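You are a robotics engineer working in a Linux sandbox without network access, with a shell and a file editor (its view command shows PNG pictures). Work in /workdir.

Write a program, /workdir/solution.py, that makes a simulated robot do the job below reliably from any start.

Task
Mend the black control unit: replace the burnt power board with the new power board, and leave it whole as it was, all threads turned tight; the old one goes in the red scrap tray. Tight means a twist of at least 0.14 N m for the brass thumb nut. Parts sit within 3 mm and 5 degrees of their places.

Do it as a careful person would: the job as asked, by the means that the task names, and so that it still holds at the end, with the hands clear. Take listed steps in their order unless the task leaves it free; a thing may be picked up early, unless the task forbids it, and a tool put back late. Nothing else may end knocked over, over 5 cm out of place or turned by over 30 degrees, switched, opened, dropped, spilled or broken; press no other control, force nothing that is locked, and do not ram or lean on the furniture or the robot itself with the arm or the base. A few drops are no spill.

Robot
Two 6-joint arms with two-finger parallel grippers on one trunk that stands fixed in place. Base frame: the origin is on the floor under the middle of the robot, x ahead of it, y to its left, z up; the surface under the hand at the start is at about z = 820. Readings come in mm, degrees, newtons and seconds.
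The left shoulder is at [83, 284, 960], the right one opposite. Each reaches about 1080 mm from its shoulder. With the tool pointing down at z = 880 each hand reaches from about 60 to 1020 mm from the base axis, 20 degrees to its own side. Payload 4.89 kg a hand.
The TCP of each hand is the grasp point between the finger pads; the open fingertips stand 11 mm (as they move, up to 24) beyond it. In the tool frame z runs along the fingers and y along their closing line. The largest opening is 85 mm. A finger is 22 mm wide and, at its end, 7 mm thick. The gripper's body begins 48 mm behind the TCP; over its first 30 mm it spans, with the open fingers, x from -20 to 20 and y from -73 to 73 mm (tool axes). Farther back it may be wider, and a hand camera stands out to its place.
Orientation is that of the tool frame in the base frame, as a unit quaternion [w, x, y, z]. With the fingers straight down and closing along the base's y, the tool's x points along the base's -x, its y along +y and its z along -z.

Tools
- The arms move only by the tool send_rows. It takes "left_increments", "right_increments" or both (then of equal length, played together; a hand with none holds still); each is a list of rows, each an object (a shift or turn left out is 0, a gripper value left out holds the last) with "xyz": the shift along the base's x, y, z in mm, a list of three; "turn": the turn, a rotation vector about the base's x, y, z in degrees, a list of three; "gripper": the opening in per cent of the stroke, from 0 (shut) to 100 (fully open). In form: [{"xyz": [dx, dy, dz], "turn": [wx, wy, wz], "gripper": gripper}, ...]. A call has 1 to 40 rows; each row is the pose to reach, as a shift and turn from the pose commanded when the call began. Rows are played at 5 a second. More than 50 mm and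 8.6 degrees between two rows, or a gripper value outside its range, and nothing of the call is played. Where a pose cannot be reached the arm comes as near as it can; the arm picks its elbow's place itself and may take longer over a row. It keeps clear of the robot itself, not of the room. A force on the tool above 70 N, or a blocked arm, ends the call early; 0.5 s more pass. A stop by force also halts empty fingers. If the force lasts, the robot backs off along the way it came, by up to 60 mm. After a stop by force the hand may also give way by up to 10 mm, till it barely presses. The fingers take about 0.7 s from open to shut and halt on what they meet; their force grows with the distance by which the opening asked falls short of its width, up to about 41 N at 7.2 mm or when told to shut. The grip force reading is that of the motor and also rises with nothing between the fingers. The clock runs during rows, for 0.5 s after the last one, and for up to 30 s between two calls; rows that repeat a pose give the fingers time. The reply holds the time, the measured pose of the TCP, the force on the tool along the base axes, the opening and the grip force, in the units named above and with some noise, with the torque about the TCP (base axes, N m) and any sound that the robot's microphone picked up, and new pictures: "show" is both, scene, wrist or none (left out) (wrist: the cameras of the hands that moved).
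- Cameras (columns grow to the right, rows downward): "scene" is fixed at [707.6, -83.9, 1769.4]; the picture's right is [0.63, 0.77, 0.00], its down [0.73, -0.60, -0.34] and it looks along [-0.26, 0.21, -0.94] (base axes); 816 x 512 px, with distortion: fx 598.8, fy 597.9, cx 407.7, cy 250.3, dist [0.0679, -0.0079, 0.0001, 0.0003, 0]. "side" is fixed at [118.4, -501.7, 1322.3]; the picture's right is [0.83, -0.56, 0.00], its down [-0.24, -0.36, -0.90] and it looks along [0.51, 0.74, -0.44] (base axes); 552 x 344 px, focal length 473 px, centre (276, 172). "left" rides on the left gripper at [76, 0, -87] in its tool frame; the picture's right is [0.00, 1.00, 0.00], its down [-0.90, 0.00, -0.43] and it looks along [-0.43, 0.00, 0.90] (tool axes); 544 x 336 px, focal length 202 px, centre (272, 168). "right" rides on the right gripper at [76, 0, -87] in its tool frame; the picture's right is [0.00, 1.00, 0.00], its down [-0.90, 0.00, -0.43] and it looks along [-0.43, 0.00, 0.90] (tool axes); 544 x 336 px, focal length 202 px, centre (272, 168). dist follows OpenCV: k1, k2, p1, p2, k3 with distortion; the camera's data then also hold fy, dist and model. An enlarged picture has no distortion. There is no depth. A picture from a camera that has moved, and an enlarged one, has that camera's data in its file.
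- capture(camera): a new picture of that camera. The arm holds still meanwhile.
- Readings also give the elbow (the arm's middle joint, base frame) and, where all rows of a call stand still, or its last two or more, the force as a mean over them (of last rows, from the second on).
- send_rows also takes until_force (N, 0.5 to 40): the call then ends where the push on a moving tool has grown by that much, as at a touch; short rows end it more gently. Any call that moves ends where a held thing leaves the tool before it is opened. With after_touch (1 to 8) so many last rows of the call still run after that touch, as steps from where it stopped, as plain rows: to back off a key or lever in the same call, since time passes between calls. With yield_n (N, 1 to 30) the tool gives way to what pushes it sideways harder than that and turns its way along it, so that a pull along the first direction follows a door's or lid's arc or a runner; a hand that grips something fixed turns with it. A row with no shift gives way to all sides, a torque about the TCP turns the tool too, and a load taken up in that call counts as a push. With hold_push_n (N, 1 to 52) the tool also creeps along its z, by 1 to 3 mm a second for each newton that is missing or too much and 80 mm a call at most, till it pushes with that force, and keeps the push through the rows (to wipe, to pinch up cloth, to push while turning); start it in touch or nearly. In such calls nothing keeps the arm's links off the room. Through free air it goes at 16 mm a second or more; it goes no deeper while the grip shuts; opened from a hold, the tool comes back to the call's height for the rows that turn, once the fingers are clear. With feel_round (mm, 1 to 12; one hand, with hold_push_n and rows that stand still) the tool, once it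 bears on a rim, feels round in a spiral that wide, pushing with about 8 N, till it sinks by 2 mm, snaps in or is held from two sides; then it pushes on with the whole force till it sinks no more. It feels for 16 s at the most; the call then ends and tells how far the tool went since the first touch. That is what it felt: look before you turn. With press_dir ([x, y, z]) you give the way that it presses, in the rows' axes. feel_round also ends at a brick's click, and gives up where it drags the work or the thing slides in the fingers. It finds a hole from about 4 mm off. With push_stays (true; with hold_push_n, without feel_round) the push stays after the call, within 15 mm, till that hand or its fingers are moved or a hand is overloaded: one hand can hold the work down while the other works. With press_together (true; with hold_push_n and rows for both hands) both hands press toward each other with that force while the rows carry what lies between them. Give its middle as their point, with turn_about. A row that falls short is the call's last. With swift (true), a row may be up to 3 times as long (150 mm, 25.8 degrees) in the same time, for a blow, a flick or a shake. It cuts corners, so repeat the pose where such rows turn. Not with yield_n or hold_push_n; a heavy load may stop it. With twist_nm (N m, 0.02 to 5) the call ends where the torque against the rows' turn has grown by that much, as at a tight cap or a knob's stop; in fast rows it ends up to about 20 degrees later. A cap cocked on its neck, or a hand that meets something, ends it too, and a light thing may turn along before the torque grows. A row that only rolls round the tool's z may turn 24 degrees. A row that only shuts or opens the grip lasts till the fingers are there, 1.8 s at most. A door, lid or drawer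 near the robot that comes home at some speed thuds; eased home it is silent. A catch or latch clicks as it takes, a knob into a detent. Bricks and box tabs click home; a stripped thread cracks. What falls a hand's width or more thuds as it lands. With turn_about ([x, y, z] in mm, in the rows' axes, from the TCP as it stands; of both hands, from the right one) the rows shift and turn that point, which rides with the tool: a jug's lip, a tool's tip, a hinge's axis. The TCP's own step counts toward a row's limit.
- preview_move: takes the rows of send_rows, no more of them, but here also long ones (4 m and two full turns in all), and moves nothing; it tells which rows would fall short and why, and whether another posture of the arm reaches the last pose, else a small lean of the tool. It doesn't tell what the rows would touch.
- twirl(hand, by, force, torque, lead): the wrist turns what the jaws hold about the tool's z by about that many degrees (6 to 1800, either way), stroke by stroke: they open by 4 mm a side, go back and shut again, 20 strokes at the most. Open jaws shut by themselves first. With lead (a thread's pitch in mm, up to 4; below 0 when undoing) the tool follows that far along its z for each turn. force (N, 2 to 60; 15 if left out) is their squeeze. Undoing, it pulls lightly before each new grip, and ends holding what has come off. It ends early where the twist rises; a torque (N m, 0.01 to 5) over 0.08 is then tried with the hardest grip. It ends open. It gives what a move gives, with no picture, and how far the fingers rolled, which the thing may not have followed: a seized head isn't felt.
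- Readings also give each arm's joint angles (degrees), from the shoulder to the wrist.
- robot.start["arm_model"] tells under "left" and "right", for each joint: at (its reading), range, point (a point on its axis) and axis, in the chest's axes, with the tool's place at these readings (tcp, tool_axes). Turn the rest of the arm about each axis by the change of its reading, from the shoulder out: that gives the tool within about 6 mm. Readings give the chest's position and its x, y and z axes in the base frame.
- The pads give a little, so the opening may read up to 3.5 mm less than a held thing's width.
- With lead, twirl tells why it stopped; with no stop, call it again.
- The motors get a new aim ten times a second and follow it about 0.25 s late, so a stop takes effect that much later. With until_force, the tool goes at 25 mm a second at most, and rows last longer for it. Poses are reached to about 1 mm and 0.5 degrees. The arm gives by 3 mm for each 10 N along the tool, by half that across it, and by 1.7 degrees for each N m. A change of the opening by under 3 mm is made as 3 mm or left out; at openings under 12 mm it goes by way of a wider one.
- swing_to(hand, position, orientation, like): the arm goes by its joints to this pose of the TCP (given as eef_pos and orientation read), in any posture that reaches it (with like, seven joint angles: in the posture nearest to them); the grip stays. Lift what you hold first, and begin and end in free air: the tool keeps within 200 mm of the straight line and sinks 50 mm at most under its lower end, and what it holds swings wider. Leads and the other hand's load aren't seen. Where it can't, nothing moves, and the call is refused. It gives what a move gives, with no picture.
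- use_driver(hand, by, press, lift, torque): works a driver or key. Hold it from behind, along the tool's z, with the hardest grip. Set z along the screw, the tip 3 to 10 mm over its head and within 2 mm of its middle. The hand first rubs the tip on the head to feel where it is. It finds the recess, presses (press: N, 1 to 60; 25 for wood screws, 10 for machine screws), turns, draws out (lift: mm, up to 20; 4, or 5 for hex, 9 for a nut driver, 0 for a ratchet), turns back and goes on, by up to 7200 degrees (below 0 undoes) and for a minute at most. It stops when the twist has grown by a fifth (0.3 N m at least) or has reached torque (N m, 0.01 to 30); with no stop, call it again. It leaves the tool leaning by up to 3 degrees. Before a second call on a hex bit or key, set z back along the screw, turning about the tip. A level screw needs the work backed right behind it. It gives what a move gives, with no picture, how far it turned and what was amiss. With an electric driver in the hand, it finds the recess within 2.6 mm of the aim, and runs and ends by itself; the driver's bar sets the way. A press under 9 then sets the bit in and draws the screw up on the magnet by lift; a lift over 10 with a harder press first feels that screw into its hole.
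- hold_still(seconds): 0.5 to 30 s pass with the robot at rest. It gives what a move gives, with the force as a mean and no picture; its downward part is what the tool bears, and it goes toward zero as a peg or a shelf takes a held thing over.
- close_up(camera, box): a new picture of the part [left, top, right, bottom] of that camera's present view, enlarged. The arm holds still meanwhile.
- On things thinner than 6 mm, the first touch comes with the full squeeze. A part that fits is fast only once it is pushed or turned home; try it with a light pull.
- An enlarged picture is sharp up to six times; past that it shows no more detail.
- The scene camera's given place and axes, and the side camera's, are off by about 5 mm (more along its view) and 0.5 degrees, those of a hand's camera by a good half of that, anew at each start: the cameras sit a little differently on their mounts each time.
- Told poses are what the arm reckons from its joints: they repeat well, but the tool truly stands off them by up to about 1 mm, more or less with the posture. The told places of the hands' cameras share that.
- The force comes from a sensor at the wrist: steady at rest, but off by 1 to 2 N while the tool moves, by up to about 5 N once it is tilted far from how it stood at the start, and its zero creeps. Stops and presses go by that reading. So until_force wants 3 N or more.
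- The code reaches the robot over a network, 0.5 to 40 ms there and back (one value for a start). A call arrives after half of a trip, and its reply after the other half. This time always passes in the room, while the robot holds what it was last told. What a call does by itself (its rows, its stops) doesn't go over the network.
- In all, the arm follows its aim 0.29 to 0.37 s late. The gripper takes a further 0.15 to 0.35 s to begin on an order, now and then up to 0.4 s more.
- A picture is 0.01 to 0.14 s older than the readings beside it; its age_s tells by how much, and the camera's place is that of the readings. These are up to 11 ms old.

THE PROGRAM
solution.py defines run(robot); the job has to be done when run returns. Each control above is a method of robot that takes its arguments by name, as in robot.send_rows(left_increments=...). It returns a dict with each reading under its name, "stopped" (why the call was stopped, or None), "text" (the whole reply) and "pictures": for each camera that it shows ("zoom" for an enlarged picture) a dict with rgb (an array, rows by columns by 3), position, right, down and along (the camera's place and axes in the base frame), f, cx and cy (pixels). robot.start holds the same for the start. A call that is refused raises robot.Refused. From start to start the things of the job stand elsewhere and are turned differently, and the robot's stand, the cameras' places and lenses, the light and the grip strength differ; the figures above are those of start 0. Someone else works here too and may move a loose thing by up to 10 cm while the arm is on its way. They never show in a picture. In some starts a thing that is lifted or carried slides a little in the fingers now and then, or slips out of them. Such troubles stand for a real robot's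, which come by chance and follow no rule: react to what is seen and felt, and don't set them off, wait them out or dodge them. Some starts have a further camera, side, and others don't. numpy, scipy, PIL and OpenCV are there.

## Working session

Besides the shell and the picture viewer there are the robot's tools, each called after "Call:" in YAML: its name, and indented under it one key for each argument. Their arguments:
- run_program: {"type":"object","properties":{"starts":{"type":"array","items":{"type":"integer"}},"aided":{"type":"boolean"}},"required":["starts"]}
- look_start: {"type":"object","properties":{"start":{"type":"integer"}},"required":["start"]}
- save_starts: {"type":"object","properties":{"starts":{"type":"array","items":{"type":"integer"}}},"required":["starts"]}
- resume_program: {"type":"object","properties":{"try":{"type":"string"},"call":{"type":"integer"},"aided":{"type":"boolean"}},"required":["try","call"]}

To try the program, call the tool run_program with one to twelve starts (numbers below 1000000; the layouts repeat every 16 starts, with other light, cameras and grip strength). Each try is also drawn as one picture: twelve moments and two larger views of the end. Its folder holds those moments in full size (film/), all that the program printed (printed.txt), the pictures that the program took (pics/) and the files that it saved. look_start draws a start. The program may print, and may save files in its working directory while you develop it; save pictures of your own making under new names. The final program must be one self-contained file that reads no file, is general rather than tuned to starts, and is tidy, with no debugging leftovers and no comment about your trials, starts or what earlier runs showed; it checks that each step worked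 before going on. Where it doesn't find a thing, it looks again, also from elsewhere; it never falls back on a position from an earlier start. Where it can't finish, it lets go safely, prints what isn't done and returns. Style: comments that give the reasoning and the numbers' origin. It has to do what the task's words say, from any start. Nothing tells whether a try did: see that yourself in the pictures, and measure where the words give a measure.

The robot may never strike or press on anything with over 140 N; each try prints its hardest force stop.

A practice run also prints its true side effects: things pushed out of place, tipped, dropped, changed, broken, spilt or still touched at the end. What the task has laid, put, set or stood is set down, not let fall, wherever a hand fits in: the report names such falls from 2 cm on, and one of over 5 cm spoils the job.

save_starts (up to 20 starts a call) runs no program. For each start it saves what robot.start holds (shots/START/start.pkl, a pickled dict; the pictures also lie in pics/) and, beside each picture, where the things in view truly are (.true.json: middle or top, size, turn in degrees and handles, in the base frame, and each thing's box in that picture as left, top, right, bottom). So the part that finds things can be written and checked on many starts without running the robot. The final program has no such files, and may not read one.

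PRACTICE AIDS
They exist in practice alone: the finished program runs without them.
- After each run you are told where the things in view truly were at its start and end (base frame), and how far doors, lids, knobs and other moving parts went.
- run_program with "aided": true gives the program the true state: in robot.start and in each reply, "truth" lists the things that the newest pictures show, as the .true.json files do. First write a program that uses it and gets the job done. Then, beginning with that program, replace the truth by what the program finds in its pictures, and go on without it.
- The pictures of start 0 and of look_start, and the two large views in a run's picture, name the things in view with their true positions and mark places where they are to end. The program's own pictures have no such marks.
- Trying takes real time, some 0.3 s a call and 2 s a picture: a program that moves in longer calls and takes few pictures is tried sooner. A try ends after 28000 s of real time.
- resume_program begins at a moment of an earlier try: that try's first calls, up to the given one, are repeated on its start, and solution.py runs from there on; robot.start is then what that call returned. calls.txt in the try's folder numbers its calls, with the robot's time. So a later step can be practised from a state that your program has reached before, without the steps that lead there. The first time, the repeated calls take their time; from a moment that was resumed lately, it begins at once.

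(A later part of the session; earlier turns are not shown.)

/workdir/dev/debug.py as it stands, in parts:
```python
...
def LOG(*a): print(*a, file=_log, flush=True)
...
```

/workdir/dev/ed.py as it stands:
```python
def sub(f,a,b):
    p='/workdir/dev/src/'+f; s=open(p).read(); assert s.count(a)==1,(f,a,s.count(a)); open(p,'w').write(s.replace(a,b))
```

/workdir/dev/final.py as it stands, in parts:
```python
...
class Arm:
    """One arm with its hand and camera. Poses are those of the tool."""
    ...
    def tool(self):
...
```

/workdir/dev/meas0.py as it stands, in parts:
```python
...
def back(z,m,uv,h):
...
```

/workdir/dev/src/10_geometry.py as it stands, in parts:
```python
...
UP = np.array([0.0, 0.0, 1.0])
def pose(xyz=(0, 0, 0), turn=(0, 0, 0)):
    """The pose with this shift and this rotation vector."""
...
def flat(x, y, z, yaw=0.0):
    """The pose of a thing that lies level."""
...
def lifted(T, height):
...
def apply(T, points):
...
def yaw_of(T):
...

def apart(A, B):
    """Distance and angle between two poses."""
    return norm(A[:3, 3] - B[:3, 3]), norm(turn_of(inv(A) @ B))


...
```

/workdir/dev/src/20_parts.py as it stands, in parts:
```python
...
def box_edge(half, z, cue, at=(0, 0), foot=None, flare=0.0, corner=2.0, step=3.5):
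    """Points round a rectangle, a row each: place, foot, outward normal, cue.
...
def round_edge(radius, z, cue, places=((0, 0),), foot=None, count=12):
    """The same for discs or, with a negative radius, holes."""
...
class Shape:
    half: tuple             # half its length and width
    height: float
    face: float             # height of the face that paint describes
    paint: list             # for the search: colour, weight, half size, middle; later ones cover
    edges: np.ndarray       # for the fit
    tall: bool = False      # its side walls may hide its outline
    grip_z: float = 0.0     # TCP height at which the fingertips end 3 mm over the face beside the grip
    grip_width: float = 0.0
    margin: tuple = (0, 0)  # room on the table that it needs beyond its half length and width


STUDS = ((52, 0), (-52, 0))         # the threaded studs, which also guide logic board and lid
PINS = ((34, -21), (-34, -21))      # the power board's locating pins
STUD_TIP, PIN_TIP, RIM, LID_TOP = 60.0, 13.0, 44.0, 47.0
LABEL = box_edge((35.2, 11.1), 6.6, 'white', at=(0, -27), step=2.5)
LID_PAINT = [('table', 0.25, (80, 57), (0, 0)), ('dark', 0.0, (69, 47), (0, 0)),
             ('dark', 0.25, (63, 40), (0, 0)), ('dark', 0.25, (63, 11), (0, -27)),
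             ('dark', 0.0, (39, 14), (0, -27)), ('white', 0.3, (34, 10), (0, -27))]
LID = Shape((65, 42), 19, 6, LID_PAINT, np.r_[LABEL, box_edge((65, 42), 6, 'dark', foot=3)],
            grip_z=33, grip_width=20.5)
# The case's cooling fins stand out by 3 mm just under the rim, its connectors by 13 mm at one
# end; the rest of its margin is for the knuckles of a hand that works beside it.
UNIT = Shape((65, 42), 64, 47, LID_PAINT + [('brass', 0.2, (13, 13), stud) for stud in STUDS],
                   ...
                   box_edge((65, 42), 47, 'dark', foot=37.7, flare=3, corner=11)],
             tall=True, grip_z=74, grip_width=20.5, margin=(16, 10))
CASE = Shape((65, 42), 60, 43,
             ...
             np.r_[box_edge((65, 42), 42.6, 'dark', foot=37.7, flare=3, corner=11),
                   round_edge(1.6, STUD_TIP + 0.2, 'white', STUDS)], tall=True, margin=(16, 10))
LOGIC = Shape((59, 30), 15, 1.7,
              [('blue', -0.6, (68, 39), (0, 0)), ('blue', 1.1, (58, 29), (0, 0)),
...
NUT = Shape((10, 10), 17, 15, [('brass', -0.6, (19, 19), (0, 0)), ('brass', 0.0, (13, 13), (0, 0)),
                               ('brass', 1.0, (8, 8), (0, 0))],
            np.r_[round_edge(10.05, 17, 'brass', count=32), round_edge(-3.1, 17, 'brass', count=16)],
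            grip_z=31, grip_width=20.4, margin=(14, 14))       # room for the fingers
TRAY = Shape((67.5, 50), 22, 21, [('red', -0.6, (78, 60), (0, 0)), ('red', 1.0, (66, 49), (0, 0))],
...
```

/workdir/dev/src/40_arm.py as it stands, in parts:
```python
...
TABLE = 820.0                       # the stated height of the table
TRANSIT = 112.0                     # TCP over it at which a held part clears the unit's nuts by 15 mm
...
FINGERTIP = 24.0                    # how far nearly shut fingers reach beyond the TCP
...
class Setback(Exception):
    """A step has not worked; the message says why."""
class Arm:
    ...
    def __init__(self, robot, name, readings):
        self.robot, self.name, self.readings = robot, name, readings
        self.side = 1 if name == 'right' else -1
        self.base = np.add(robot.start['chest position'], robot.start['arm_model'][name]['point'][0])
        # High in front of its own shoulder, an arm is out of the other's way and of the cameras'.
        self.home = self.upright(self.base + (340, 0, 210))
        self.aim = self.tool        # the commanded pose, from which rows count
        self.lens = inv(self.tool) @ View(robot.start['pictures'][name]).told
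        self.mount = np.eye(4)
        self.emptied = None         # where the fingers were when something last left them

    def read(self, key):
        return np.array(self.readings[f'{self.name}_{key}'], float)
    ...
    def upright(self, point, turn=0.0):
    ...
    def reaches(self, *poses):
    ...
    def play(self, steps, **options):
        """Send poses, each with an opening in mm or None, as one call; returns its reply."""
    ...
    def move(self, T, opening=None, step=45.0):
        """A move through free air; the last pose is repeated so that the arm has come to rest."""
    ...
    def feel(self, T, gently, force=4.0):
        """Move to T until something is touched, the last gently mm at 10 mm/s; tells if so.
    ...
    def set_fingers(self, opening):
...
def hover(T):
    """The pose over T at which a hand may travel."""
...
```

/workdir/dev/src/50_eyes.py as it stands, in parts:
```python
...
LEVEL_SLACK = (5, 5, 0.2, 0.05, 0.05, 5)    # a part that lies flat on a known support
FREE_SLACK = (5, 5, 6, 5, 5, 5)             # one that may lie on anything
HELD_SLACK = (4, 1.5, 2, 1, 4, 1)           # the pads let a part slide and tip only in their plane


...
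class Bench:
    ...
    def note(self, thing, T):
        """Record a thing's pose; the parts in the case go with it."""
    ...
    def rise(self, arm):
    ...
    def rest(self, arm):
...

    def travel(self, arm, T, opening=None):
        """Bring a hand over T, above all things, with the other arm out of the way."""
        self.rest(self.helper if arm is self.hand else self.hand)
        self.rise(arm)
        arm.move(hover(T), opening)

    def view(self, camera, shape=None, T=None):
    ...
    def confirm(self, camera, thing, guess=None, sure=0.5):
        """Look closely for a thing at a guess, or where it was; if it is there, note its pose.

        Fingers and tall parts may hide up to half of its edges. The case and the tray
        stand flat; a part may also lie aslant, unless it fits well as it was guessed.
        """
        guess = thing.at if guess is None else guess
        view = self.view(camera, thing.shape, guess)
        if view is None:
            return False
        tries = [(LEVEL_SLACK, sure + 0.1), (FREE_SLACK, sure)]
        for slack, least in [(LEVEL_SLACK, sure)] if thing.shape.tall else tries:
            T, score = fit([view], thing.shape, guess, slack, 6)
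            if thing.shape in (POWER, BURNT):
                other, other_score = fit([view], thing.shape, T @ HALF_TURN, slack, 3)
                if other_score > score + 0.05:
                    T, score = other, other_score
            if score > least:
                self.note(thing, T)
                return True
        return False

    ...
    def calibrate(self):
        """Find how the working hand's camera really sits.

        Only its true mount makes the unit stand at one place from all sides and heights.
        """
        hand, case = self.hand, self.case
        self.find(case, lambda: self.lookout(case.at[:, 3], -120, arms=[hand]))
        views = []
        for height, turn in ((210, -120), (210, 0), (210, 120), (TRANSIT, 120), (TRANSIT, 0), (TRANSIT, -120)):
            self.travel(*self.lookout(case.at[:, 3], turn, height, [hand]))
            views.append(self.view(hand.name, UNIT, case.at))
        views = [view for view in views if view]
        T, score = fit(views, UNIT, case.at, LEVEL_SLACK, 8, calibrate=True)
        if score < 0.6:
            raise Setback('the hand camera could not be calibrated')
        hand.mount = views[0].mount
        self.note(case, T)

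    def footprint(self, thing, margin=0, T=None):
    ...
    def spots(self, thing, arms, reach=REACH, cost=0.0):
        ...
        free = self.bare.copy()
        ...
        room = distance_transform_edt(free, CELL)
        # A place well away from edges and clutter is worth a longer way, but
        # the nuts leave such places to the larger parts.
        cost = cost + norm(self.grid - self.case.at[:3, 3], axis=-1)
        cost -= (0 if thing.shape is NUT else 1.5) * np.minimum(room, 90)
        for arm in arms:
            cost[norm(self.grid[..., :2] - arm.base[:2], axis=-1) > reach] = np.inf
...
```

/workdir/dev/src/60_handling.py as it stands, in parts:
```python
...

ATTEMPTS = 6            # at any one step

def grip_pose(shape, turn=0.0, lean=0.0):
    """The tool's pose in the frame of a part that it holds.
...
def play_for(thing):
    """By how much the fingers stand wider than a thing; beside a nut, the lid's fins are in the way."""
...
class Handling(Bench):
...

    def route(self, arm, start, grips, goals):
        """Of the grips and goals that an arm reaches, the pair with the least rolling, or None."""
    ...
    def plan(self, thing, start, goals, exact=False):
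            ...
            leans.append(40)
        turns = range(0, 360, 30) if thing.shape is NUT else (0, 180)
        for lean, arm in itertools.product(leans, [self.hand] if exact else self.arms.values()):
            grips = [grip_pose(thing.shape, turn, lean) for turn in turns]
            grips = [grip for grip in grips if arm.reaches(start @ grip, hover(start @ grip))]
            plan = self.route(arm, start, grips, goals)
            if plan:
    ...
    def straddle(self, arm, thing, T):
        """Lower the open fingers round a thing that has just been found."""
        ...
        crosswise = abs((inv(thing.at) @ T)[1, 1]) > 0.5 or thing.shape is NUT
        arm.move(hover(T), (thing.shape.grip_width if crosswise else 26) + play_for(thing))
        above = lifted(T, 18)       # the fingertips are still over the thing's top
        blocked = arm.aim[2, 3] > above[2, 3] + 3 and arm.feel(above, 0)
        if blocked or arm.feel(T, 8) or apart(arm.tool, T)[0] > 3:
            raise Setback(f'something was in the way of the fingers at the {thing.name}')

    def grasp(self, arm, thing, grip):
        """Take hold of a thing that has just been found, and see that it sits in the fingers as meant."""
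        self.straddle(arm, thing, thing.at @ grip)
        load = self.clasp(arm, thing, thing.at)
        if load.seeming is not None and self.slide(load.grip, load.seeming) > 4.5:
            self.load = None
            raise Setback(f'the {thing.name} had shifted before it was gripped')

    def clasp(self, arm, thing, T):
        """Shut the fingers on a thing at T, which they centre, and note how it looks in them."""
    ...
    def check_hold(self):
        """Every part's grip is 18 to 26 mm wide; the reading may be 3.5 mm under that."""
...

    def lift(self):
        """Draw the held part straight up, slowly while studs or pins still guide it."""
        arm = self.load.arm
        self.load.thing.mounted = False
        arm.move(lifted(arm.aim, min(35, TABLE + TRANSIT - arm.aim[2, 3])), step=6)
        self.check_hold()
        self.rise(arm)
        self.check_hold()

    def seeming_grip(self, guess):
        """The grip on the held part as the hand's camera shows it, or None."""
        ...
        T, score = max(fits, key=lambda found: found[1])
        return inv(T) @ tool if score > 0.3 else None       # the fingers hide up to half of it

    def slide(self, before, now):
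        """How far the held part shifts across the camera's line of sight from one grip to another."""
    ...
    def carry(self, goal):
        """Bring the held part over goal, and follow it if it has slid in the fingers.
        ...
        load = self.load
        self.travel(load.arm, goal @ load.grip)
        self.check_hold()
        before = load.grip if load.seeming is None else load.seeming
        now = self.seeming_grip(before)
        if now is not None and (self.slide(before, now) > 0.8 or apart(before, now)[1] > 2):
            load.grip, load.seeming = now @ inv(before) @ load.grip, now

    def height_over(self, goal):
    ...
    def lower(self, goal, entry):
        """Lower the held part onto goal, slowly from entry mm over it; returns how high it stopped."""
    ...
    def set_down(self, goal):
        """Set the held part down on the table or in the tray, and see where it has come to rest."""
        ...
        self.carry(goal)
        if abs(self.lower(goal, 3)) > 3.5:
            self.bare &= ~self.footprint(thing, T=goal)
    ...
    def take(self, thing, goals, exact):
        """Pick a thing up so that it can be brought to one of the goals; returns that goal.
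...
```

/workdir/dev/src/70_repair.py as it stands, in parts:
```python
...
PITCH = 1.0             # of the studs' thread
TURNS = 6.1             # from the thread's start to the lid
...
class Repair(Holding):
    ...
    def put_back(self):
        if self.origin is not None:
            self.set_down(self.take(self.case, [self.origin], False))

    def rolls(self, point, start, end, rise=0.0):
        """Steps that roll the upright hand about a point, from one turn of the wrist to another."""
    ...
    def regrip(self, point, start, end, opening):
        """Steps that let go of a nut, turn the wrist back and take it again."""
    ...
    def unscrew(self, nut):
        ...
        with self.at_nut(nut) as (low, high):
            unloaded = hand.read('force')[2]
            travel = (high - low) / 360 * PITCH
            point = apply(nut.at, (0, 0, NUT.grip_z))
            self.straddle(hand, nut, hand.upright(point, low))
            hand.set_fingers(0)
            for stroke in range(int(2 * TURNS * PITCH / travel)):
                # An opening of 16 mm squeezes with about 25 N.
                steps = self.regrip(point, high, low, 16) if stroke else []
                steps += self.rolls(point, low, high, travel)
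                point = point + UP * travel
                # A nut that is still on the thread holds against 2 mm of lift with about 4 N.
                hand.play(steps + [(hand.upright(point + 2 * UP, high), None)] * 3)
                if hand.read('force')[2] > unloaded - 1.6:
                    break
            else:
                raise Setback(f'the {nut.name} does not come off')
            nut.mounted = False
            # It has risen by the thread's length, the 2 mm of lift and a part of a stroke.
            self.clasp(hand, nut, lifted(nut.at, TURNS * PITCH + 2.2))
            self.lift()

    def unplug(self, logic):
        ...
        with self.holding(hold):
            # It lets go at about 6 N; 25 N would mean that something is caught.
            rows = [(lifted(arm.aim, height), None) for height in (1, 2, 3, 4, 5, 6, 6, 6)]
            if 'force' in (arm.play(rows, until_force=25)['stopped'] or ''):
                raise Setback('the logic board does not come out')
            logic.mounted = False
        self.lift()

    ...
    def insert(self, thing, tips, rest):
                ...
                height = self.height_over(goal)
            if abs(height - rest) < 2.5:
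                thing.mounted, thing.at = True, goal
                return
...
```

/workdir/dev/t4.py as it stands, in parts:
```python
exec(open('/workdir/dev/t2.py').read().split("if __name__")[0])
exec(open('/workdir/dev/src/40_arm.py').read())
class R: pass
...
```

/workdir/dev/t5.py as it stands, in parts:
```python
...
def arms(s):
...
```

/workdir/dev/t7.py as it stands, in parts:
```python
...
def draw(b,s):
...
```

```bash
cd /workdir/dev; cp -r src src_v21; cat > p1.py <<'E'
from ed import sub
# ---- parts
sub('20_parts.py', """    margin: tuple = (0, 0)  # room on the table that it needs beyond its half length and width
""", """    margin: tuple = (0, 0)  # room on the table that it needs beyond its half length and width
    pull: float = 3.5       # N; if lifting it takes more, it is caught or the case hangs on it
    blocks: list = None     # half size, middle and top of its solid parts, unless it is one block
""")
sub('20_parts.py', """LID = Shape((65, 42), 19, 6, LID_PAINT, np.r_[LABEL, box_edge((65, 42), 6, 'dark', foot=3)],
            grip_z=33, grip_width=20.5)
""", """LID = Shape((65, 42), 19, 6, LID_PAINT, np.r_[LABEL, box_edge((65, 42), 6, 'dark', foot=3)],
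            grip_z=33, grip_width=20.5, blocks=[((65, 42), (0, 0), 6), ((24, 10), (0, 0), 19)])
CASE_BLOCKS = [((72, 45), (0, 0), RIM)] + [((2, 2), stud, STUD_TIP) for stud in STUDS]
""")
sub('20_parts.py', "tall=True, grip_z=74, grip_width=20.5, margin=(16, 10))", "tall=True, grip_z=74, grip_width=20.5, margin=(16, 10), pull=9, blocks=CASE_BLOCKS)")
sub('20_parts.py', "round_edge(1.6, STUD_TIP + 0.2, 'white', STUDS)], tall=True, margin=(16, 10))", "round_edge(1.6, STUD_TIP + 0.2, 'white', STUDS)],\n             tall=True, margin=(16, 10), blocks=CASE_BLOCKS)")
sub('20_parts.py', "grip_z=31, grip_width=20.4, margin=(14, 14))       # room for the fingers", "grip_z=31, grip_width=20.4, margin=(14, 14), pull=2.2)      # the margin is for the fingers")
# ---- arm
sub('40_arm.py', "        self.mount = np.eye(4)\n        self.emptied", "        self.mount = np.eye(4)\n        self.calibrated = False\n        self.zero = 0.0             # the upward force that the open hand read last\n        self.emptied")
# ---- eyes
sub('50_eyes.py', """FREE_SLACK = (5, 5, 6, 5, 5, 5)             # one that may lie on anything
HELD_SLACK = (4, 1.5, 2, 1, 4, 1)           # the pads let a part slide and tip only in their plane
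""", """ROUGH_SLACK = (5, 5, 4, 0.5, 0.5, 5)        # the same, with the stated errors of a camera's pose
FREE_SLACK = (5, 5, 6, 5, 5, 5)             # one that may lie on anything
HELD_SLACK = (2, 1.5, 4, 1, 3, 1)           # the pads let a part slide and tip only in their plane
""")
sub('50_eyes.py', """        tries = [(LEVEL_SLACK, sure + 0.1), (FREE_SLACK, sure)]
        for slack, least in [(LEVEL_SLACK, sure)] if thing.shape.tall else tries:
""", """        level = LEVEL_SLACK if camera in self.arms and self.arms[camera].calibrated else ROUGH_SLACK
        tries = [(level, sure + 0.1), (FREE_SLACK, sure)]
        for slack, least in [(level, sure)] if thing.shape.tall else tries:
""")
sub('50_eyes.py', """            if score > least:
                self.note(thing, T)
""", """            if score > least:
                self.note(thing, slid(guess, T) if slack is level else T)
""")
sub('10_geometry.py', """def apart(A, B):""", '''def slid(start, T):
    """The pose nearest to T that a thing reaches from start by sliding on its support."""
    change = inv(start) @ T
    return start @ flat(*change[:2, 3], 0, yaw_of(change))


def apart(A, B):''')
sub('50_eyes.py', """        hand.mount = views[0].mount
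        self.note(case, T)
""", """        hand.mount, hand.calibrated = views[0].mount, True
        self.note(case, slid(case.at, T))
""")
sub('50_eyes.py', """        # A place well away from edges and clutter is worth a longer way, but
        # the nuts leave such places to the larger parts.
        cost = cost + norm(self.grid - self.case.at[:3, 3], axis=-1)
        cost -= (0 if thing.shape is NUT else 1.5) * np.minimum(room, 90)
""", """        if thing.shape is NUT:      # off its own end of the unit, so that its way does not cross the lid
            cost = cost + norm(self.grid - apply(self.case.at, 2 * thing.seat[:3, 3]), axis=-1)
        else:                       # a place well away from edges and clutter is worth a longer way
            cost = cost + norm(self.grid - self.case.at[:3, 3], axis=-1) - 1.5 * np.minimum(room, 90)
""")
sub('50_eyes.py', '''    def travel(self, arm, T, opening=None):
        """Bring a hand over T, above all things, with the other arm out of the way."""
        self.rest(self.helper if arm is self.hand else self.hand)
        self.rise(arm)
        arm.move(hover(T), opening)
''', '''    def travel(self, arm, T, opening=None, step=45.0):
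        """Bring a hand over T, above all things, with the other arm out of the way."""
        self.rest(self.helper if arm is self.hand else self.hand)
        self.rise(arm)
        arm.move(hover(T), opening, step)
''')
# ---- handling
sub('60_handling.py', "ATTEMPTS = 6 ", "ATTEMPTS = 8 ")
sub('60_handling.py', """ATTEMPTS = 8            # at any one step
""", """ATTEMPTS = 8            # at any one step
SAG = 8.0               # how far a part can slide down in the fingers and still be held
""")
sub('60_handling.py', """    def route(self, arm, start""", '''    def finger_room(self, thing, T):
        """How far the open fingers at T stay from other things that stand higher than their tips."""
        inside = (thing.shape.grip_width + play_for(thing)) / 2
        tips = apply(T, list(itertools.product((-11, -5, 0, 5, 11), (-inside - 8, -inside, inside, inside + 8),
                                               [FINGERTIP])))
        room = np.inf
        for other in self.things:
            if other is not thing and other.at is not None:
                local = apply(inv(other.at), tips)
                for half, at, top in other.shape.blocks or [(other.shape.half, (0, 0), other.shape.height)]:
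                    distance = norm(np.maximum(abs(local[:, :2] - at) - half, 0), axis=1)
                    room = np.min(distance, where=local[:, 2] < top, initial=room)
        return room

    def grips(self, thing, start, lean):
        """The ways to take a thing that lies at start."""
        if thing.shape is not NUT:
            return [grip_pose(thing.shape, turn, lean) for turn in (0, 180)]
        # A nut that has fallen may stand right beside something; the pads still cover it 6 mm off centre.
        options = []
        for turn, aside in itertools.product(range(0, 360, 15), (0, -6, 6)):
            grip = grip_pose(NUT, turn, lean) @ pose((aside, 0, 0))
            options.append((min(self.finger_room(thing, start @ grip), 4) - abs(aside) / 6, grip))
        best = max(merit for merit, _ in options)
        return [grip for merit, grip in options if merit > best - 0.5]

    def route(self, arm, start''')
sub('60_handling.py', """        turns = range(0, 360, 30) if thing.shape is NUT else (0, 180)
        for lean, arm in itertools.product(leans, [self.hand] if exact else self.arms.values()):
            grips = [grip_pose(thing.shape, turn, lean) for turn in turns]
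            grips = [grip for grip in grips if arm.reaches(start @ grip, hover(start @ grip))]
""", """        for lean, arm in itertools.product(leans, [self.hand] if exact else self.arms.values()):
            grips = [grip for grip in self.grips(thing, start, lean)
                     if arm.reaches(start @ grip, hover(start @ grip))]
""")
sub('60_handling.py', '''        arm.move(hover(T), (thing.shape.grip_width if crosswise else 26) + play_for(thing))
        above = lifted(T, 18)       # the fingertips are still over the thing's top
        blocked = arm.aim[2, 3] > above[2, 3] + 3 and arm.feel(above, 0)
        if blocked or arm.feel(T, 8) or apart(arm.tool, T)[0] > 3:
            raise Setback(f'something was in the way of the fingers at the {thing.name}')

    def grasp(self, arm, thing, grip):
        """Take hold of a thing that has just been found, and see that it sits in the fingers as meant."""
        self.straddle(arm, thing, thing.at @ grip)
        load = self.clasp(arm, thing, thing.at)
        if load.seeming is not None and self.slide(load.grip, load.seeming) > 4.5:
            self.load = None
            raise Setback(f'the {thing.name} had shifted before it was gripped')
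''', '''        above = pose(18 * thing.at[:3, 2]) @ T      # the fingertips are still over the thing's top
        arm.move(hover(above), (thing.shape.grip_width if crosswise else 26) + play_for(thing))
        arm.zero = arm.read('force')[2]
        blocked = arm.aim[2, 3] > above[2, 3] + 3 and arm.feel(above, 0)
        if not blocked and arm.feel(T, 8):
            arm.move(lifted(arm.tool, 1.5))
        # Fingers that were stopped by a board's face or a neighbour may still be deep enough.
        if apart(arm.tool, T)[0] > thing.shape.height + FINGERTIP - thing.shape.grip_z - 5:
            raise Setback(f'something was in the way of the fingers at the {thing.name}')

    def grasp(self, arm, thing, grip):
        """Take hold of a thing that has just been found."""
        self.straddle(arm, thing, thing.at @ grip)
        load = self.clasp(arm, thing, thing.at)
        if load.seeming is not None and self.slide(load.grip, load.seeming) > 4.5:
            load.grip = load.seeming    # it did not lie as it seemed to
''')
sub('60_handling.py', '''    def lift(self):
        """Draw the held part straight up, slowly while studs or pins still guide it."""
        arm = self.load.arm
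        self.load.thing.mounted = False
        arm.move(lifted(arm.aim, min(35, TABLE + TRANSIT - arm.aim[2, 3])), step=6)
        self.check_hold()
        self.rise(arm)
        self.check_hold()
''', '''    def draw(self, height=6.0):
        """Raise the held part a little; tells if it has come free, and else lowers it again.

        Even at full stretch, the arm pulls with over 1 N for each mm that it is held back.
        """
        arm, thing, start = self.load.arm, self.load.thing, self.load.arm.aim
        heights = [*np.arange(1.5, height, 1.5), height, height, height]
        reply = arm.play([(lifted(start, h), None) for h in heights], until_force=25)
        if 'force' in (reply['stopped'] or '') or arm.zero - arm.read('force')[2] > thing.shape.pull:
            arm.move(start)
            return False
        thing.mounted = False
        self.check_hold()
        return True

    def lift(self):
        """Take the held part straight up, slowly while studs or pins still guide it."""
        arm, thing = self.load.arm, self.load.thing
        if not self.draw():
            thing.mounted, self.load, self.stray = thing.seat is not None, None, None
            raise Setback(f'the {thing.name} does not come free')
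        arm.move(lifted(arm.aim, np.clip(TABLE + TRANSIT - arm.aim[2, 3], 0, 30)), step=6)
        self.check_hold()
        self.rise(arm)
        self.check_hold()
''')
sub('60_handling.py', """        return inv(T) @ tool if score > 0.3 else None       # the fingers hide up to half of it
""", """        return inv(T) @ tool if score > 0.5 else None       # the fingers hide up to a third of it
""")
sub('60_handling.py', """        self.travel(load.arm, goal @ load.grip)
        self.check_hold()
        before = load.grip if load.seeming is None else load.seeming
        now = self.seeming_grip(before)
        if now is not None and (self.slide(before, now) > 0.8 or apart(before, now)[1] > 2):
            load.grip, load.seeming = now @ inv(before) @ load.grip, now
""", """        self.travel(load.arm, goal @ load.grip, step=30)
        self.check_hold()
        before, least = (load.grip, 3.0) if load.seeming is None else (load.seeming, 1.0)
        now = self.seeming_grip(before)
        if now is not None and (self.slide(before, now) > least or apart(before, now)[1] > 5):
            load.grip, load.seeming = now @ inv(before) @ load.grip, now
""")
sub('60_handling.py', "        if abs(self.lower(goal, 3)) > 3.5:", "        if not -4 < self.lower(goal, 3) < SAG + 3:")
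sub('60_handling.py', "        self.lift()\n        return plans[-1].goal", "        self.lift()\n        return plans[-1].goal")
# ---- repair
sub('70_repair.py', """        if self.origin is not None:
            self.set_down(self.take(self.case, [self.origin], False))
""", """        \"\"\"A unit that is well within the task's 5 cm and 30 degrees of its place is spared another carry.\"\"\"
        if self.origin is not None and np.any(np.greater(apart(self.origin, self.case.at), (35, 20))):
            self.set_down(self.take(self.case, [self.origin], False))
""")
sub('70_repair.py', """            unloaded = hand.read('force')[2]
            travel = (high - low) / 360 * PITCH
            point = apply(nut.at, (0, 0, NUT.grip_z))
            self.straddle(hand, nut, hand.upright(point, low))
            hand.set_fingers(0)
            for stroke in range(int(2 * TURNS * PITCH / travel)):
                # An opening of 16 mm squeezes with about 25 N.
                steps = self.regrip(point, high, low, 16) if stroke else []
                steps += self.rolls(point, low, high, travel)
                point = point + UP * travel
                # A nut that is still on the thread holds against 2 mm of lift with about 4 N.
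                hand.play(steps + [(hand.upright(point + 2 * UP, high), None)] * 3)
                if hand.read('force')[2] > unloaded - 1.6:
                    break
            else:
                raise Setback(f'the {nut.name} does not come off')
            nut.mounted = False
            # It has risen by the thread's length, the 2 mm of lift and a part of a stroke.
            self.clasp(hand, nut, lifted(nut.at, TURNS * PITCH + 2.2))
            self.lift()
""", """            travel = (high - low) / 360 * PITCH
            start = apply(nut.at, (0, 0, NUT.grip_z))
            self.straddle(hand, nut, hand.upright(start, low))
            hand.set_fingers(0)
            for stroke in range(int(2 * TURNS * PITCH / travel)):
                point = start + UP * min(stroke * travel, TURNS * PITCH)
                # An opening of 16 mm squeezes with about 25 N.
                steps = self.regrip(point, high, low, 16) if stroke else []
                hand.play(steps + self.rolls(point, low, high, travel))
                if (stroke + 1) * travel > (TURNS + 0.2) * PITCH:
                    self.clasp(hand, nut, lifted(nut.at, TURNS * PITCH))
                    if self.draw():
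                        return self.lift()
                    self.load = None
            raise Setback(f'the {nut.name} does not come off')
""")
sub('70_repair.py', """            # It lets go at about 6 N; 25 N would mean that something is caught.
            rows = [(lifted(arm.aim, height), None) for height in (1, 2, 3, 4, 5, 6, 6, 6)]
            if 'force' in (arm.play(rows, until_force=25)['stopped'] or ''):
                raise Setback('the logic board does not come out')
            logic.mounted = False
""", """            if not self.draw(10):       # its plug lets go at about 6 N
                raise Setback('the logic board does not come out')
""")
sub('70_repair.py', """            if abs(height - rest) < 2.5:
                thing.mounted""", """            # A part that seems too high may have slid down in the fingers; a look will tell.
            if -2.5 < height - rest < min(SAG, entry - rest - 2):
                thing.mounted""")
E
python p1.py && cd .. && sh dev/build.sh && python dev/t7.py 2>&1 | tail -20
```

```text
1672 solution.py
 0 rim r l50 w2 c 0 | 332 l40 w2 c 0 | 220 l40 w3 c 0 r0:139 r0:130 r0:282 r0:171 | r0 | r0 6s
 1 rim r l50 w2 c 1 | 332 l40 w2 c 0 | 220 l40 w2 c 0 r0:135 r0:139 r0:171 r0:126 | r0 | r0 5s
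 2 rim r l50 w2 c 0 | 332 l40 w2 c 0 | 332 l40 w2 c 0 r0:154 r0:218 r0:240 r0:164 | r0 | viar0 r0 5s
 3 rim r l50 w2 c 0 | 332 l40 w2 c 0 | 110 l50 w2 c 6 r0:261 r0:138 r0:280 r0:369 | l12 | viar12 r0 4s
 4 rim r l50 w2 c14 | 332 l40 w2 c 0 | 332 l50 w2 c 0 r0:135 r0:121 r0:171 r0:133 | r0 | r0 4s
 5 rim l l50 w3 c22 | 332 l40 w2 c 0 | 332 l40 w2 c 3 r0:136 r0:208 r0:187 l0:135 | r0 | r0 4s
 6 rim l l50 w2 c 0 | 332 l40 w2 c 0 | 220 l40 w2 c 0 r0:129 r0:129 r0:170 l0:117 | r0 | r0 5s
 7 rim r l50 w2 c 0 | 332 l40 w2 c 0 | 332 l40 w2 c 3 r0:100 r0:127 r0:175 r0:143 | r0 | r0 3s
 8 rim r l50 w2 c 0 | 332 l40 w2 c 0 | 220 l40 w2 c 3 r0:248 r0:136 r0:172 r0:141 | r0 | r0 4s
 9 rim r l50 w2 c 0 | 332 l40 w2 c 0 | 332 l50 w3 c 0 r0:138 r0:127 r0:171 r0:116 | r0 | r0 3s
10 rim r l50 w2 c13 | 332 l40 w2 c 0 | 332 l40 w2 c 0 r0:131 r0:151 r0:179 r0:145 | r0 | r0 5s
11 rim r l50 w2 c 0 | 332 l40 w2 c 0 | 220 l40 w2 c 0 r0:135 r0:142 r0:169 r0:142 | r0 | r0 5s
12 MOVE r0 by 30 27 back r0 rim r l50 w2 c 0 | 332 l40 w2 c 0 | 332 l50 w2 c16 r0:373 r0:360 r0:267 r0:153 | viar12 l0 | viar25 r0 4s
13 rim r l50 w2 c11 | 332 l40 w2 c 0 | 220 l50 w2 c16 r0:217 r0:228 r0:200 r0:308 | r0 | r0 5s
14 rim r l50 w2 c15 | 332 l40 w2 c 0 | 332 l50 w2 c 0 r0:136 r0:127 r0:170 r0:122 | r0 | r0 5s
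15 rim l l50 w2 c65 | 332 l40 w2 c 0 | 332 l40 w2 c 0 r0:125 r0:128 r0:142 l0:144 | r0 | r0 4s
```

```bash
cd /workdir/dev; python - <<'E'
from ed import sub
sub('70_repair.py', "min(SAG, entry - rest - 2)", "min(SAG, entry - rest - 3)")
E
cat > inject.py <<'E'

# ---- fault injection: let held parts fall at random places ----
_inj = dict(rep=None, budget=None, rng=None, left=0)
P_DROP = 0.8
_ri = Repair.__init__
def _ri2(self, robot):
    _ri(self, robot); _inj['rep'] = self
    _inj['rng'] = np.random.default_rng(int(np.asarray(robot.start['pictures']['scene']['rgb']).sum()))
Repair.__init__ = _ri2
_pp = Repair.persist
def _pp2(self, step, *a):
    _inj['left'] = 1; return _pp(self, step, *a)
Repair.persist = _pp2
_lf = Repair.lift
def _lf2(self):
    _inj['budget'] = None
    if _inj['left'] > 0 and _inj['rng'].random() < P_DROP and self.load.thing is not self.case:
        _inj['budget'] = _inj['rng'].uniform(15, 130) if self.load.arm.tool[2, 3] > TABLE + 45 or self.load.thing is self.burnt else _inj['rng'].uniform(110, 260)
    return _lf(self)
Repair.lift = _lf2
_pl = Arm.play
def _pl2(self, steps, **o):
    rep = _inj['rep']
    if rep and rep.load and rep.load.arm is self and _inj['budget'] is not None and 'hold_push_n' not in o:
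        p = self.aim[:3, 3]
        for k, (T, _) in enumerate(steps):
            _inj['budget'] -= norm(T[:3, 3] - p); p = T[:3, 3]
            if _inj['budget'] < 0:
                _inj['budget'] = None; _inj['left'] -= 1
                k = max(k - 1, 0); steps = list(steps[:k]) + [(steps[k][0], 30)] + [(S, None) for S, _ in steps[k + 1:]] + [(steps[-1][0], None)]
                LOG('DROP', _n['call'], rep.load.thing.name, (inv(rep.case.at) @ T @ inv(rep.load.grip))[:3, 3])
                r = _pl(self, steps[:40], **o)
                if self.aim[2, 3] < TABLE + TRANSIT - 3: _pl(self, [(lifted(self.aim, 20), None)] * 2)
                _pl(self, [(self.aim, 0), (self.aim, None)]); self.emptied = T
                r['stopped'] = 'the held thing left the tool'
                return r
    return _pl(self, steps, **o)
Arm.play = _pl2
E
cd ..; sh dev/build.sh dev/inject.py; cat dev/build.sh
```

```text
1710 solution.py
cd /workdir; cat dev/src/*.py > dev/final.py; if [ "$1" = final ]; then cp dev/final.py solution.py; else cat dev/final.py dev/debug.py $1 > solution.py; fi; python -c "import solution" && wc -l solution.py
```

Call:
run_program:
  starts: [57,53,63,52,51,60]
  aided: true

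```text
start 57: the program ran to its end; ended at 268 s after 185 calls; force stops 0; side effects: none; picture: runs/022_start57/film.png
truly, at the start (base frame, mm): control unit case middle [747.0, -153.0, 850.0], turned -106.0 degrees; new power board middle [646.0, -1.0, 831.0], turned 38.0 degrees; control unit lid middle [749.0, -147.0, 870.0], turned -106.0 degrees; brass thumb nut middle [764.0, -97.0, 875.0], turned -106.0 degrees; brass thumb nut middle [735.0, -197.0, 875.0], turned -106.0 degrees; ctl scrap top [735.0, 141.0, 824.0], turned -96.0 degrees; red scrap tray middle [735.0, 141.0, 831.0], turned -96.0 degrees; steel parts dish middle [910.0, 150.0, 841.0], turned -90.0 degrees
truly, at the end (base frame, mm): control unit case middle [748.0, -153.0, 850.0], turned -107.0 degrees; new power board middle [646.0, -1.0, 831.0], turned 38.0 degrees; control unit lid middle [750.0, -147.0, 870.0], turned -107.0 degrees; brass thumb nut middle [764.0, -97.0, 875.0], turned -107.0 degrees; brass thumb nut middle [696.0, -226.0, 828.0], turned 97.0 degrees; ctl scrap top [735.0, 141.0, 824.0], turned -96.0 degrees
truly, parts that move: throttle knob turns from 0 (shut) to 230 (open) degrees: 0 at the start, 0 to 0 on the way, 0 at the end; power lock switch turns from -13 (shut) to 13 (open) degrees: -13 at the start, -13 to -13 on the way, -13 at the end
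Trying again: the first thumb nut is not in the fingers.
Trying again: the left arm did not get where it was sent (None).
Trying again: the left arm did not get where it was sent (None).
Trying again: the left arm did not get where it was sent (None).
Trying again: the left arm did not get where it was sent (None).
Trying again: the left arm did not get where it was sent (None).
Trying again: the left arm did not get where it was sent (None).
Trying again: the left arm did not get where it was sent (None).
Stopped: the left arm did not get where it was sent (None). Not done: take off the second thumb nut; take off the lid; take out the logic board; lay the burnt power board in the scrap tray; fit the new power board; plug in the logic board; put on the lid; screw the first thumb nut tight; screw the second thumb nut tight; put the unit back

start 53: the program ran to its end; ended at 383 s after 520 calls; force stops 0; side effects: none; picture: runs/022_start53/film.png
truly, at the start (base frame, mm): control unit case middle [579.0, -96.0, 850.0], turned -7.0 degrees; new power board middle [703.0, -21.0, 831.0], turned -77.0 degrees; control unit lid middle [572.0, -95.0, 870.0], turned -7.0 degrees; brass thumb nut middle [521.0, -89.0, 875.0], turned -7.0 degrees; brass thumb nut middle [624.0, -101.0, 875.0], turned -7.0 degrees; ctl scrap top [413.0, 5.0, 824.0], turned -45.0 degrees; steel parts dish middle [608.0, 184.0, 841.0], turned -45.0 degrees; red scrap tray middle [413.0, 5.0, 831.0], turned -45.0 degrees; soft paint brush middle [749.0, 255.0, 828.0], turned -37.0 degrees; clear glass fuse middle [751.0, 47.0, 825.0], turned -33.0 degrees; smoky glass fuse middle [770.0, 79.0, 825.0], turned -59.0 degrees; wash bowl middle [788.0, 393.0, 854.0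], turned -45.0 degrees
truly, at the end (base frame, mm): control unit case middle [579.0, -96.0, 850.0], turned -7.0 degrees; new power board middle [703.0, -21.0, 831.0], turned -77.0 degrees; control unit lid middle [572.0, -95.0, 870.0], turned -7.0 degrees; brass thumb nut middle [511.0, -30.0, 830.0], turned 30.0 degrees; brass thumb nut middle [637.0, -212.0, 828.0], turned 12.0 degrees; ctl scrap top [412.0, 6.0, 824.0], turned -45.0 degrees
truly, parts that move: power lock switch turns from -13 (shut) to 13 (open) degrees: -13 at the start, -13 to -13 on the way, -13 at the end; throttle knob turns from 0 (shut) to 230 (open) degrees: 0 at the start, 0 to 0 on the way, 0 at the end
Trying again: the first thumb nut is not in the fingers.
Trying again: the second thumb nut is not in the fingers.
Trying again: the second thumb nut cannot be seen clearly.
Trying again: the second thumb nut cannot be seen clearly.
Trying again: the second thumb nut cannot be seen clearly.
Trying again: the second thumb nut cannot be seen clearly.
Trying again: the second thumb nut cannot be seen clearly.
Trying again: the second thumb nut cannot be seen clearly.
Stopped: the second thumb nut cannot be seen clearly. Not done: take off the second thumb nut; take off the lid; take out the logic board; lay the burnt power board in the scrap tray; fit the new power board; plug in the logic board; put on the lid; screw the first thumb nut tight; screw the second thumb nut tight; put the unit back

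start 63: the program ran to its end; ended at 783 s after 697 calls; force stops 0; side effects: none; picture: runs/022_start63/film.png
truly, at the start (base frame, mm): control unit case middle [704.0, -73.0, 850.0], turned 28.0 degrees; new power board middle [558.0, -24.0, 831.0], turned -88.0 degrees; control unit lid middle [699.0, -76.0, 870.0], turned 28.0 degrees; brass thumb nut middle [653.0, -101.0, 875.0], turned 28.0 degrees; brass thumb nut middle [745.0, -51.0, 875.0], turned 28.0 degrees; ctl scrap top [467.0, 73.0, 824.0], turned -150.0 degrees; red scrap tray middle [467.0, 73.0, 831.0], turned -150.0 degrees; steel parts dish middle [643.0, 219.0, 841.0], turned -45.0 degrees; clear glass fuse middle [787.0, 82.0, 825.0], turned -33.0 degrees; smoky glass fuse middle [805.0, 115.0, 825.0], turned -59.0 degrees; soft paint brush middle [785.0, 290.0, 828.0], turned -37.0 degrees; power lock switch middle [866.0, 44.0, 853.0], turned to -13.0 degrees (shut -13.0, open 13.0); throttle knob middle [900.0, 9.0, 860.0], turned to 0.0 degrees (shut 0.0, open 230.0); test throttle box middle [887.0, 18.0, 834.0], turned -45.0 degrees
truly, at the end (base frame, mm): control unit case middle [705.0, -72.0, 850.0], turned 28.0 degrees; new power board middle [699.0, -75.0, 835.0], turned 29.0 degrees; control unit lid middle [699.0, -74.0, 870.0], turned 28.0 degrees; brass thumb nut middle [575.0, -113.0, 828.0], turned -24.0 degrees; brass thumb nut middle [819.0, 38.0, 830.0], turned -1.0 degrees; burnt power board middle [467.0, 73.0, 835.0], turned 48.0 degrees; ctl scrap top [467.0, 73.0, 824.0], turned -150.0 degrees
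truly, parts that move: power lock switch turns from -13 (shut) to 13 (open) degrees: -13 at the start, -13 to -13 on the way, -13 at the end; throttle knob turns from 0 (shut) to 230 (open) degrees: 0 at the start, 0 to 0 on the way, 0 at the end
Trying again: the first thumb nut is not in the fingers.
Trying again: the second thumb nut is not in the fingers.
Trying again: the lid is not in the fingers.
Trying again: the logic board is not in the fingers.
Trying again: the burnt power board is not in the fingers.
Trying again: the burnt power board does not come free.
Trying again: the burnt power board does not come free.
Trying again: the burnt power board does not come free.
Trying again: the lid is not in the fingers.
Trying again: something was in the way of the fingers at the first thumb nut.
Trying again: the first thumb nut is not in the fingers.
Trying again: the first thumb nut cannot be seen clearly.
Trying again: the first thumb nut cannot be seen clearly.
Trying again: the first thumb nut cannot be seen clearly.
Trying again: the first thumb nut cannot be seen clearly.
Trying again: the first thumb nut cannot be seen clearly.
Stopped: the first thumb nut cannot be seen clearly. Not done: screw the first thumb nut tight; screw the second thumb nut tight; put the unit back

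start 52: the program ran to its end; ended at 1162 s after 769 calls; force stops 0; side effects: none; picture: runs/022_start52/film.png
truly, at the start (base frame, mm): control unit case middle [595.0, -73.0, 850.0], turned -20.0 degrees; new power board middle [421.0, 6.0, 831.0], turned -145.0 degrees; control unit lid middle [589.0, -71.0, 870.0], turned -20.0 degrees; brass thumb nut middle [540.0, -54.0, 875.0], turned -20.0 degrees; brass thumb nut middle [638.0, -89.0, 875.0], turned -20.0 degrees; ctl scrap top [502.0, 99.0, 824.0], turned -45.0 degrees; steel parts dish middle [608.0, 184.0, 841.0], turned -45.0 degrees; red scrap tray middle [502.0, 99.0, 831.0], turned -45.0 degrees; soft paint brush middle [750.0, 255.0, 828.0], turned -37.0 degrees; clear glass fuse middle [751.0, 46.0, 825.0], turned -33.0 degrees; smoky glass fuse middle [770.0, 79.0, 825.0], turned -59.0 degrees; power lock switch middle [830.0, 8.0, 853.0], turned to -13.0 degrees (shut -13.0, open 13.0); wash bowl middle [788.0, 392.0, 854.0], turned -45.0 degrees
truly, at the end (base frame, mm): control unit case middle [596.0, -71.0, 850.0], turned -19.0 degrees; new power board middle [469.0, 2.0, 832.0], turned -178.0 degrees; control unit lid middle [746.0, -138.0, 829.0], turned -15.0 degrees; blue logic board middle [630.0, 4.0, 827.0], turned -17.0 degrees; brass thumb nut middle [510.0, -56.0, 828.0], turned -81.0 degrees; brass thumb nut middle [718.0, -24.0, 828.0], turned -112.0 degrees; burnt power board middle [503.0, 100.0, 835.0], turned -27.0 degrees; ctl scrap top [503.0, 99.0, 824.0], turned -45.0 degrees
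truly, parts that move: power lock switch turns from -13 (shut) to 13 (open) degrees: -13 at the start, -13 to -13 on the way, -13 at the end; throttle knob turns from 0 (shut) to 230 (open) degrees: 0 at the start, 0 to 0 on the way, 0 at the end
Trying again: the first thumb nut is not in the fingers.
Trying again: the second thumb nut is not in the fingers.
Trying again: the lid is not in the fingers.
Trying again: the logic board is not in the fingers.
Trying again: the burnt power board is not in the fingers.
Trying again: the new power board is not in the fingers.
Trying again: the new power board is nowhere to be seen.
Trying again: the new power board is nowhere to be seen.
Trying again: the new power board is nowhere to be seen.
Trying again: the new power board is nowhere to be seen.
Trying again: the new power board is nowhere to be seen.
Trying again: the new power board is nowhere to be seen.
Stopped: the new power board is nowhere to be seen. Not done: fit the new power board; plug in the logic board; put on the lid; screw the first thumb nut tight; screw the second thumb nut tight; put the unit back

start 51: the program ran to its end; ended at 1212 s after 1861 calls; force stops 0; side effects: none; picture: runs/022_start51/film.png
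truly, at the start (base frame, mm): control unit case middle [833.0, -84.0, 850.0], turned -65.0 degrees; new power board middle [786.0, 139.0, 831.0], turned -116.0 degrees; control unit lid middle [830.0, -78.0, 870.0], turned -65.0 degrees; brass thumb nut middle [808.0, -31.0, 875.0], turned -65.0 degrees; brass thumb nut middle [852.0, -125.0, 875.0], turned -65.0 degrees; ctl scrap top [900.0, 89.0, 824.0], turned -92.0 degrees
truly, at the end (base frame, mm): control unit case middle [833.0, -85.0, 850.0], turned -65.0 degrees; new power board middle [786.0, 139.0, 831.0], turned -116.0 degrees; control unit lid middle [830.0, -79.0, 870.0], turned -66.0 degrees; brass thumb nut middle [730.0, -150.0, 830.0], turned -59.0 degrees; brass thumb nut middle [772.0, 45.0, 828.0], turned -79.0 degrees; ctl scrap top [900.0, 89.0, 824.0], turned -92.0 degrees
truly, parts that move: power lock switch turns from -13 (shut) to 13 (open) degrees: -13 at the start, -13 to -13 on the way, -13 at the end; throttle knob turns from 0 (shut) to 230 (open) degrees: 0 at the start, 0 to 0 on the way, 0 at the end
Trying again: the second thumb nut is not in the fingers.
Trying again: the second thumb nut is nowhere to be seen.
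Trying again: the second thumb nut is nowhere to be seen.
Trying again: the second thumb nut is nowhere to be seen.
Trying again: the second thumb nut is nowhere to be seen.
Trying again: the second thumb nut is nowhere to be seen.
Trying again: the second thumb nut is nowhere to be seen.
Stopped: the second thumb nut is nowhere to be seen. Not done: take off the second thumb nut; take off the lid; take out the logic board; lay the burnt power board in the scrap tray; fit the new power board; plug in the logic board; put on the lid; screw the first thumb nut tight; screw the second thumb nut tight; put the unit back

start 60: the program ran to its end; ended at 1502 s after 1253 calls; force stops 0; side effects: ctl logic on the floor; picture: runs/022_start60/film.png
truly, at the start (base frame, mm): control unit case middle [905.0, -175.0, 850.0], turned -63.0 degrees; new power board middle [960.0, -21.0, 831.0], turned 6.0 degrees; control unit lid middle [902.0, -169.0, 870.0], turned -63.0 degrees; brass thumb nut middle [878.0, -123.0, 875.0], turned -63.0 degrees; brass thumb nut middle [926.0, -215.0, 875.0], turned -63.0 degrees; ctl scrap top [897.0, 141.0, 824.0], turned 81.0 degrees
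truly, at the end (base frame, mm): control unit case middle [874.0, -176.0, 850.0], turned -75.0 degrees; new power board middle [872.0, -170.0, 835.0], turned -75.0 degrees; control unit lid middle [878.0, -447.0, 829.0], turned -166.0 degrees; blue logic board middle [1336.0, -540.0, 7.0], turned -40.0 degrees; brass thumb nut middle [827.0, -338.0, 828.0], turned -58.0 degrees; brass thumb nut middle [843.0, -270.0, 828.0], turned -87.0 degrees; burnt power board middle [896.0, 139.0, 835.0], turned -117.0 degrees; ctl scrap top [897.0, 141.0, 824.0], turned 81.0 degrees
truly, parts that move: throttle knob turns from 0 (shut) to 230 (open) degrees: 0 at the start, 0 to 0 on the way, 0 at the end; power lock switch turns from -13 (shut) to 13 (open) degrees: -13 at the start, -13 to -13 on the way, -13 at the end
Trying again: the first thumb nut is not in the fingers.
Trying again: the second thumb nut is not in the fingers.
Trying again: the lid is not in the fingers.
Trying again: the lid is not in the fingers.
Trying again: the logic board is not in the fingers.
Trying again: the burnt power board is not in the fingers.
Trying again: the logic board is not in the fingers.
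Trying again: the logic board is nowhere to be seen.
Trying again: the logic board is nowhere to be seen.
Trying again: the logic board is nowhere to be seen.
Trying again: the logic board is nowhere to be seen.
Trying again: the logic board is nowhere to be seen.
Trying again: the logic board is nowhere to be seen.
Stopped: the logic board is nowhere to be seen. Not done: plug in the logic board; put on the lid; screw the first thumb nut tight; screw the second thumb nut tight; put the unit back
```

```bash
cd /workdir; for s in 57 53 63 52 51 60; do echo == $s; grep -E "^DROP|SETBACK|locate [a-z]" runs/022_start$s/log.txt | tr -s ' ' | sed 's/thumb nut/nut/; s/power board/pb/' | grep -v "is not in the fingers" | awk '{k=$0; sub(/SETBACK [0-9]+/,"",k); if(k!=p) print; p=k}' | cut -c1-100; done
```

```text
== 57
DROP 72 first nut [ 84.62 -68.64 81. ]
 locate first nut [ 696.15 -225.94 820. -1.08 0. 0. ] sits False
SETBACK 110 the left arm did not get where it was sent (None)
== 53
DROP 69 first nut [ 57.94 -27.76 80.6 ]
 locate first nut [ 626.08 -118.71 866.4 -179.91 0. 0. ] sits False
DROP 129 second nut [-97.55 97.09 80.1 ]
SETBACK 189 the second nut cannot be seen clearly
== 63
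DROP 71 first nut [79.97 -0.4 81. ]
 locate first nut [ 845.09 0.88 820. -179.99 0. 0. ] sits False
DROP 113 second nut [-126.95 27.44 51.31]
 locate second nut [ 574.49 -113.2 820. -152.03 0. 0. ] sits False
DROP 133 lid [ 3.78 -56.48 78. ]
 locate lid [ 750.02 -184.45 820. 22.39 0. 0. ] sits False
DROP 164 logic board [26.56 84.66 83.7 ]
 locate logic board [691.58 -33.87 864.95 33.29 0. 0. ] sits False
DROP 214 burnt pb [-13.31 23.99 80.5 ]
 locate burnt pb [697.51 -65.98 831.48 28.43 13.45 0.16] sits False
SETBACK 233 the burnt pb does not come free
DROP 416 lid [-0. -0. 63.]
 locate lid [698.43 -74.52 860.38 28.25 -1.26 -0.04] sits True
SETBACK 436 something was in the way of the fingers at the first nut
DROP 451 first nut [52. -0. 80.77]
SETBACK 494 the first nut cannot be seen clearly
== 52
DROP 66 first nut [51.83 -0.08 75.52]
 locate first nut [638.47 -87.67 871.08 -19.5 0. 0. ] sits True
DROP 147 second nut [-96.28 -16.87 80.8 ]
 locate second nut [508.01 -53.51 820. 176.31 0. 0. ] sits False
DROP 168 lid [84.83 -6.46 77.7 ]
 locate lid [614.07 -79.39 873.17 -17.93 -0.28 -10.07] sits False
DROP 220 logic board [ 4.93 46.11 83.7 ]
 locate logic board [629.48 4.37 820. -16.71 0. 0. ] sits False
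DROP 243 burnt pb [-1.4 0.18 60.95]
 locate burnt pb [588.62 -67.73 825.82 -18.45 0. 0. ] sits False
DROP 311 new pb [-52.34 4.37 80.3 ]
SETBACK 379 the new pb is nowhere to be seen
== 51
DROP 128 second nut [ 21.31 -43.03 80.5 ]
SETBACK 310 the second nut is nowhere to be seen
== 60
DROP 102 first nut [ 97.09 -63.93 80.2 ]
 locate first nut [ 843.23 -270.16 820. -178.86 0. 0. ] sits False
DROP 156 second nut [-52.17 -0.1 79.6 ]
 locate second nut [ 859.14 -118.9 871.32 -75.24 0. 0. ] sits True
DROP 233 lid [-0.97 0.22 59.5 ]
 locate lid [ 872.44 -170.24 861.14 -75.05 0. 0. ] sits True
 locate lid [ 855.71 -227.06 865.43 -95.61 19.8 8.02] sits False
DROP 304 logic board [-28.11 1.65 83. ]
 locate logic board [ 861.97 -163.68 859.28 -73.37 17.86 23.07] sits False
DROP 423 burnt pb [ 0.07 0.44 28.21]
 locate burnt pb [ 870.93 -170.41 825.42 -74.86 0. 0. ] sits True
DROP 523 logic board [-113.38 6.47 82.8 ]
SETBACK 629 the logic board is nowhere to be seen
```

```bash
cd /workdir; python - <<'E'
import cv2,glob,numpy as np
ims=[]
for s in (53,63,52,51):
    im=cv2.imread(f'runs/022_start{s}/film.png'); ims.append(im[600:,:])
cv2.imwrite('dev/a.png',np.vstack(ims))
E
```

```text
(no output)
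```

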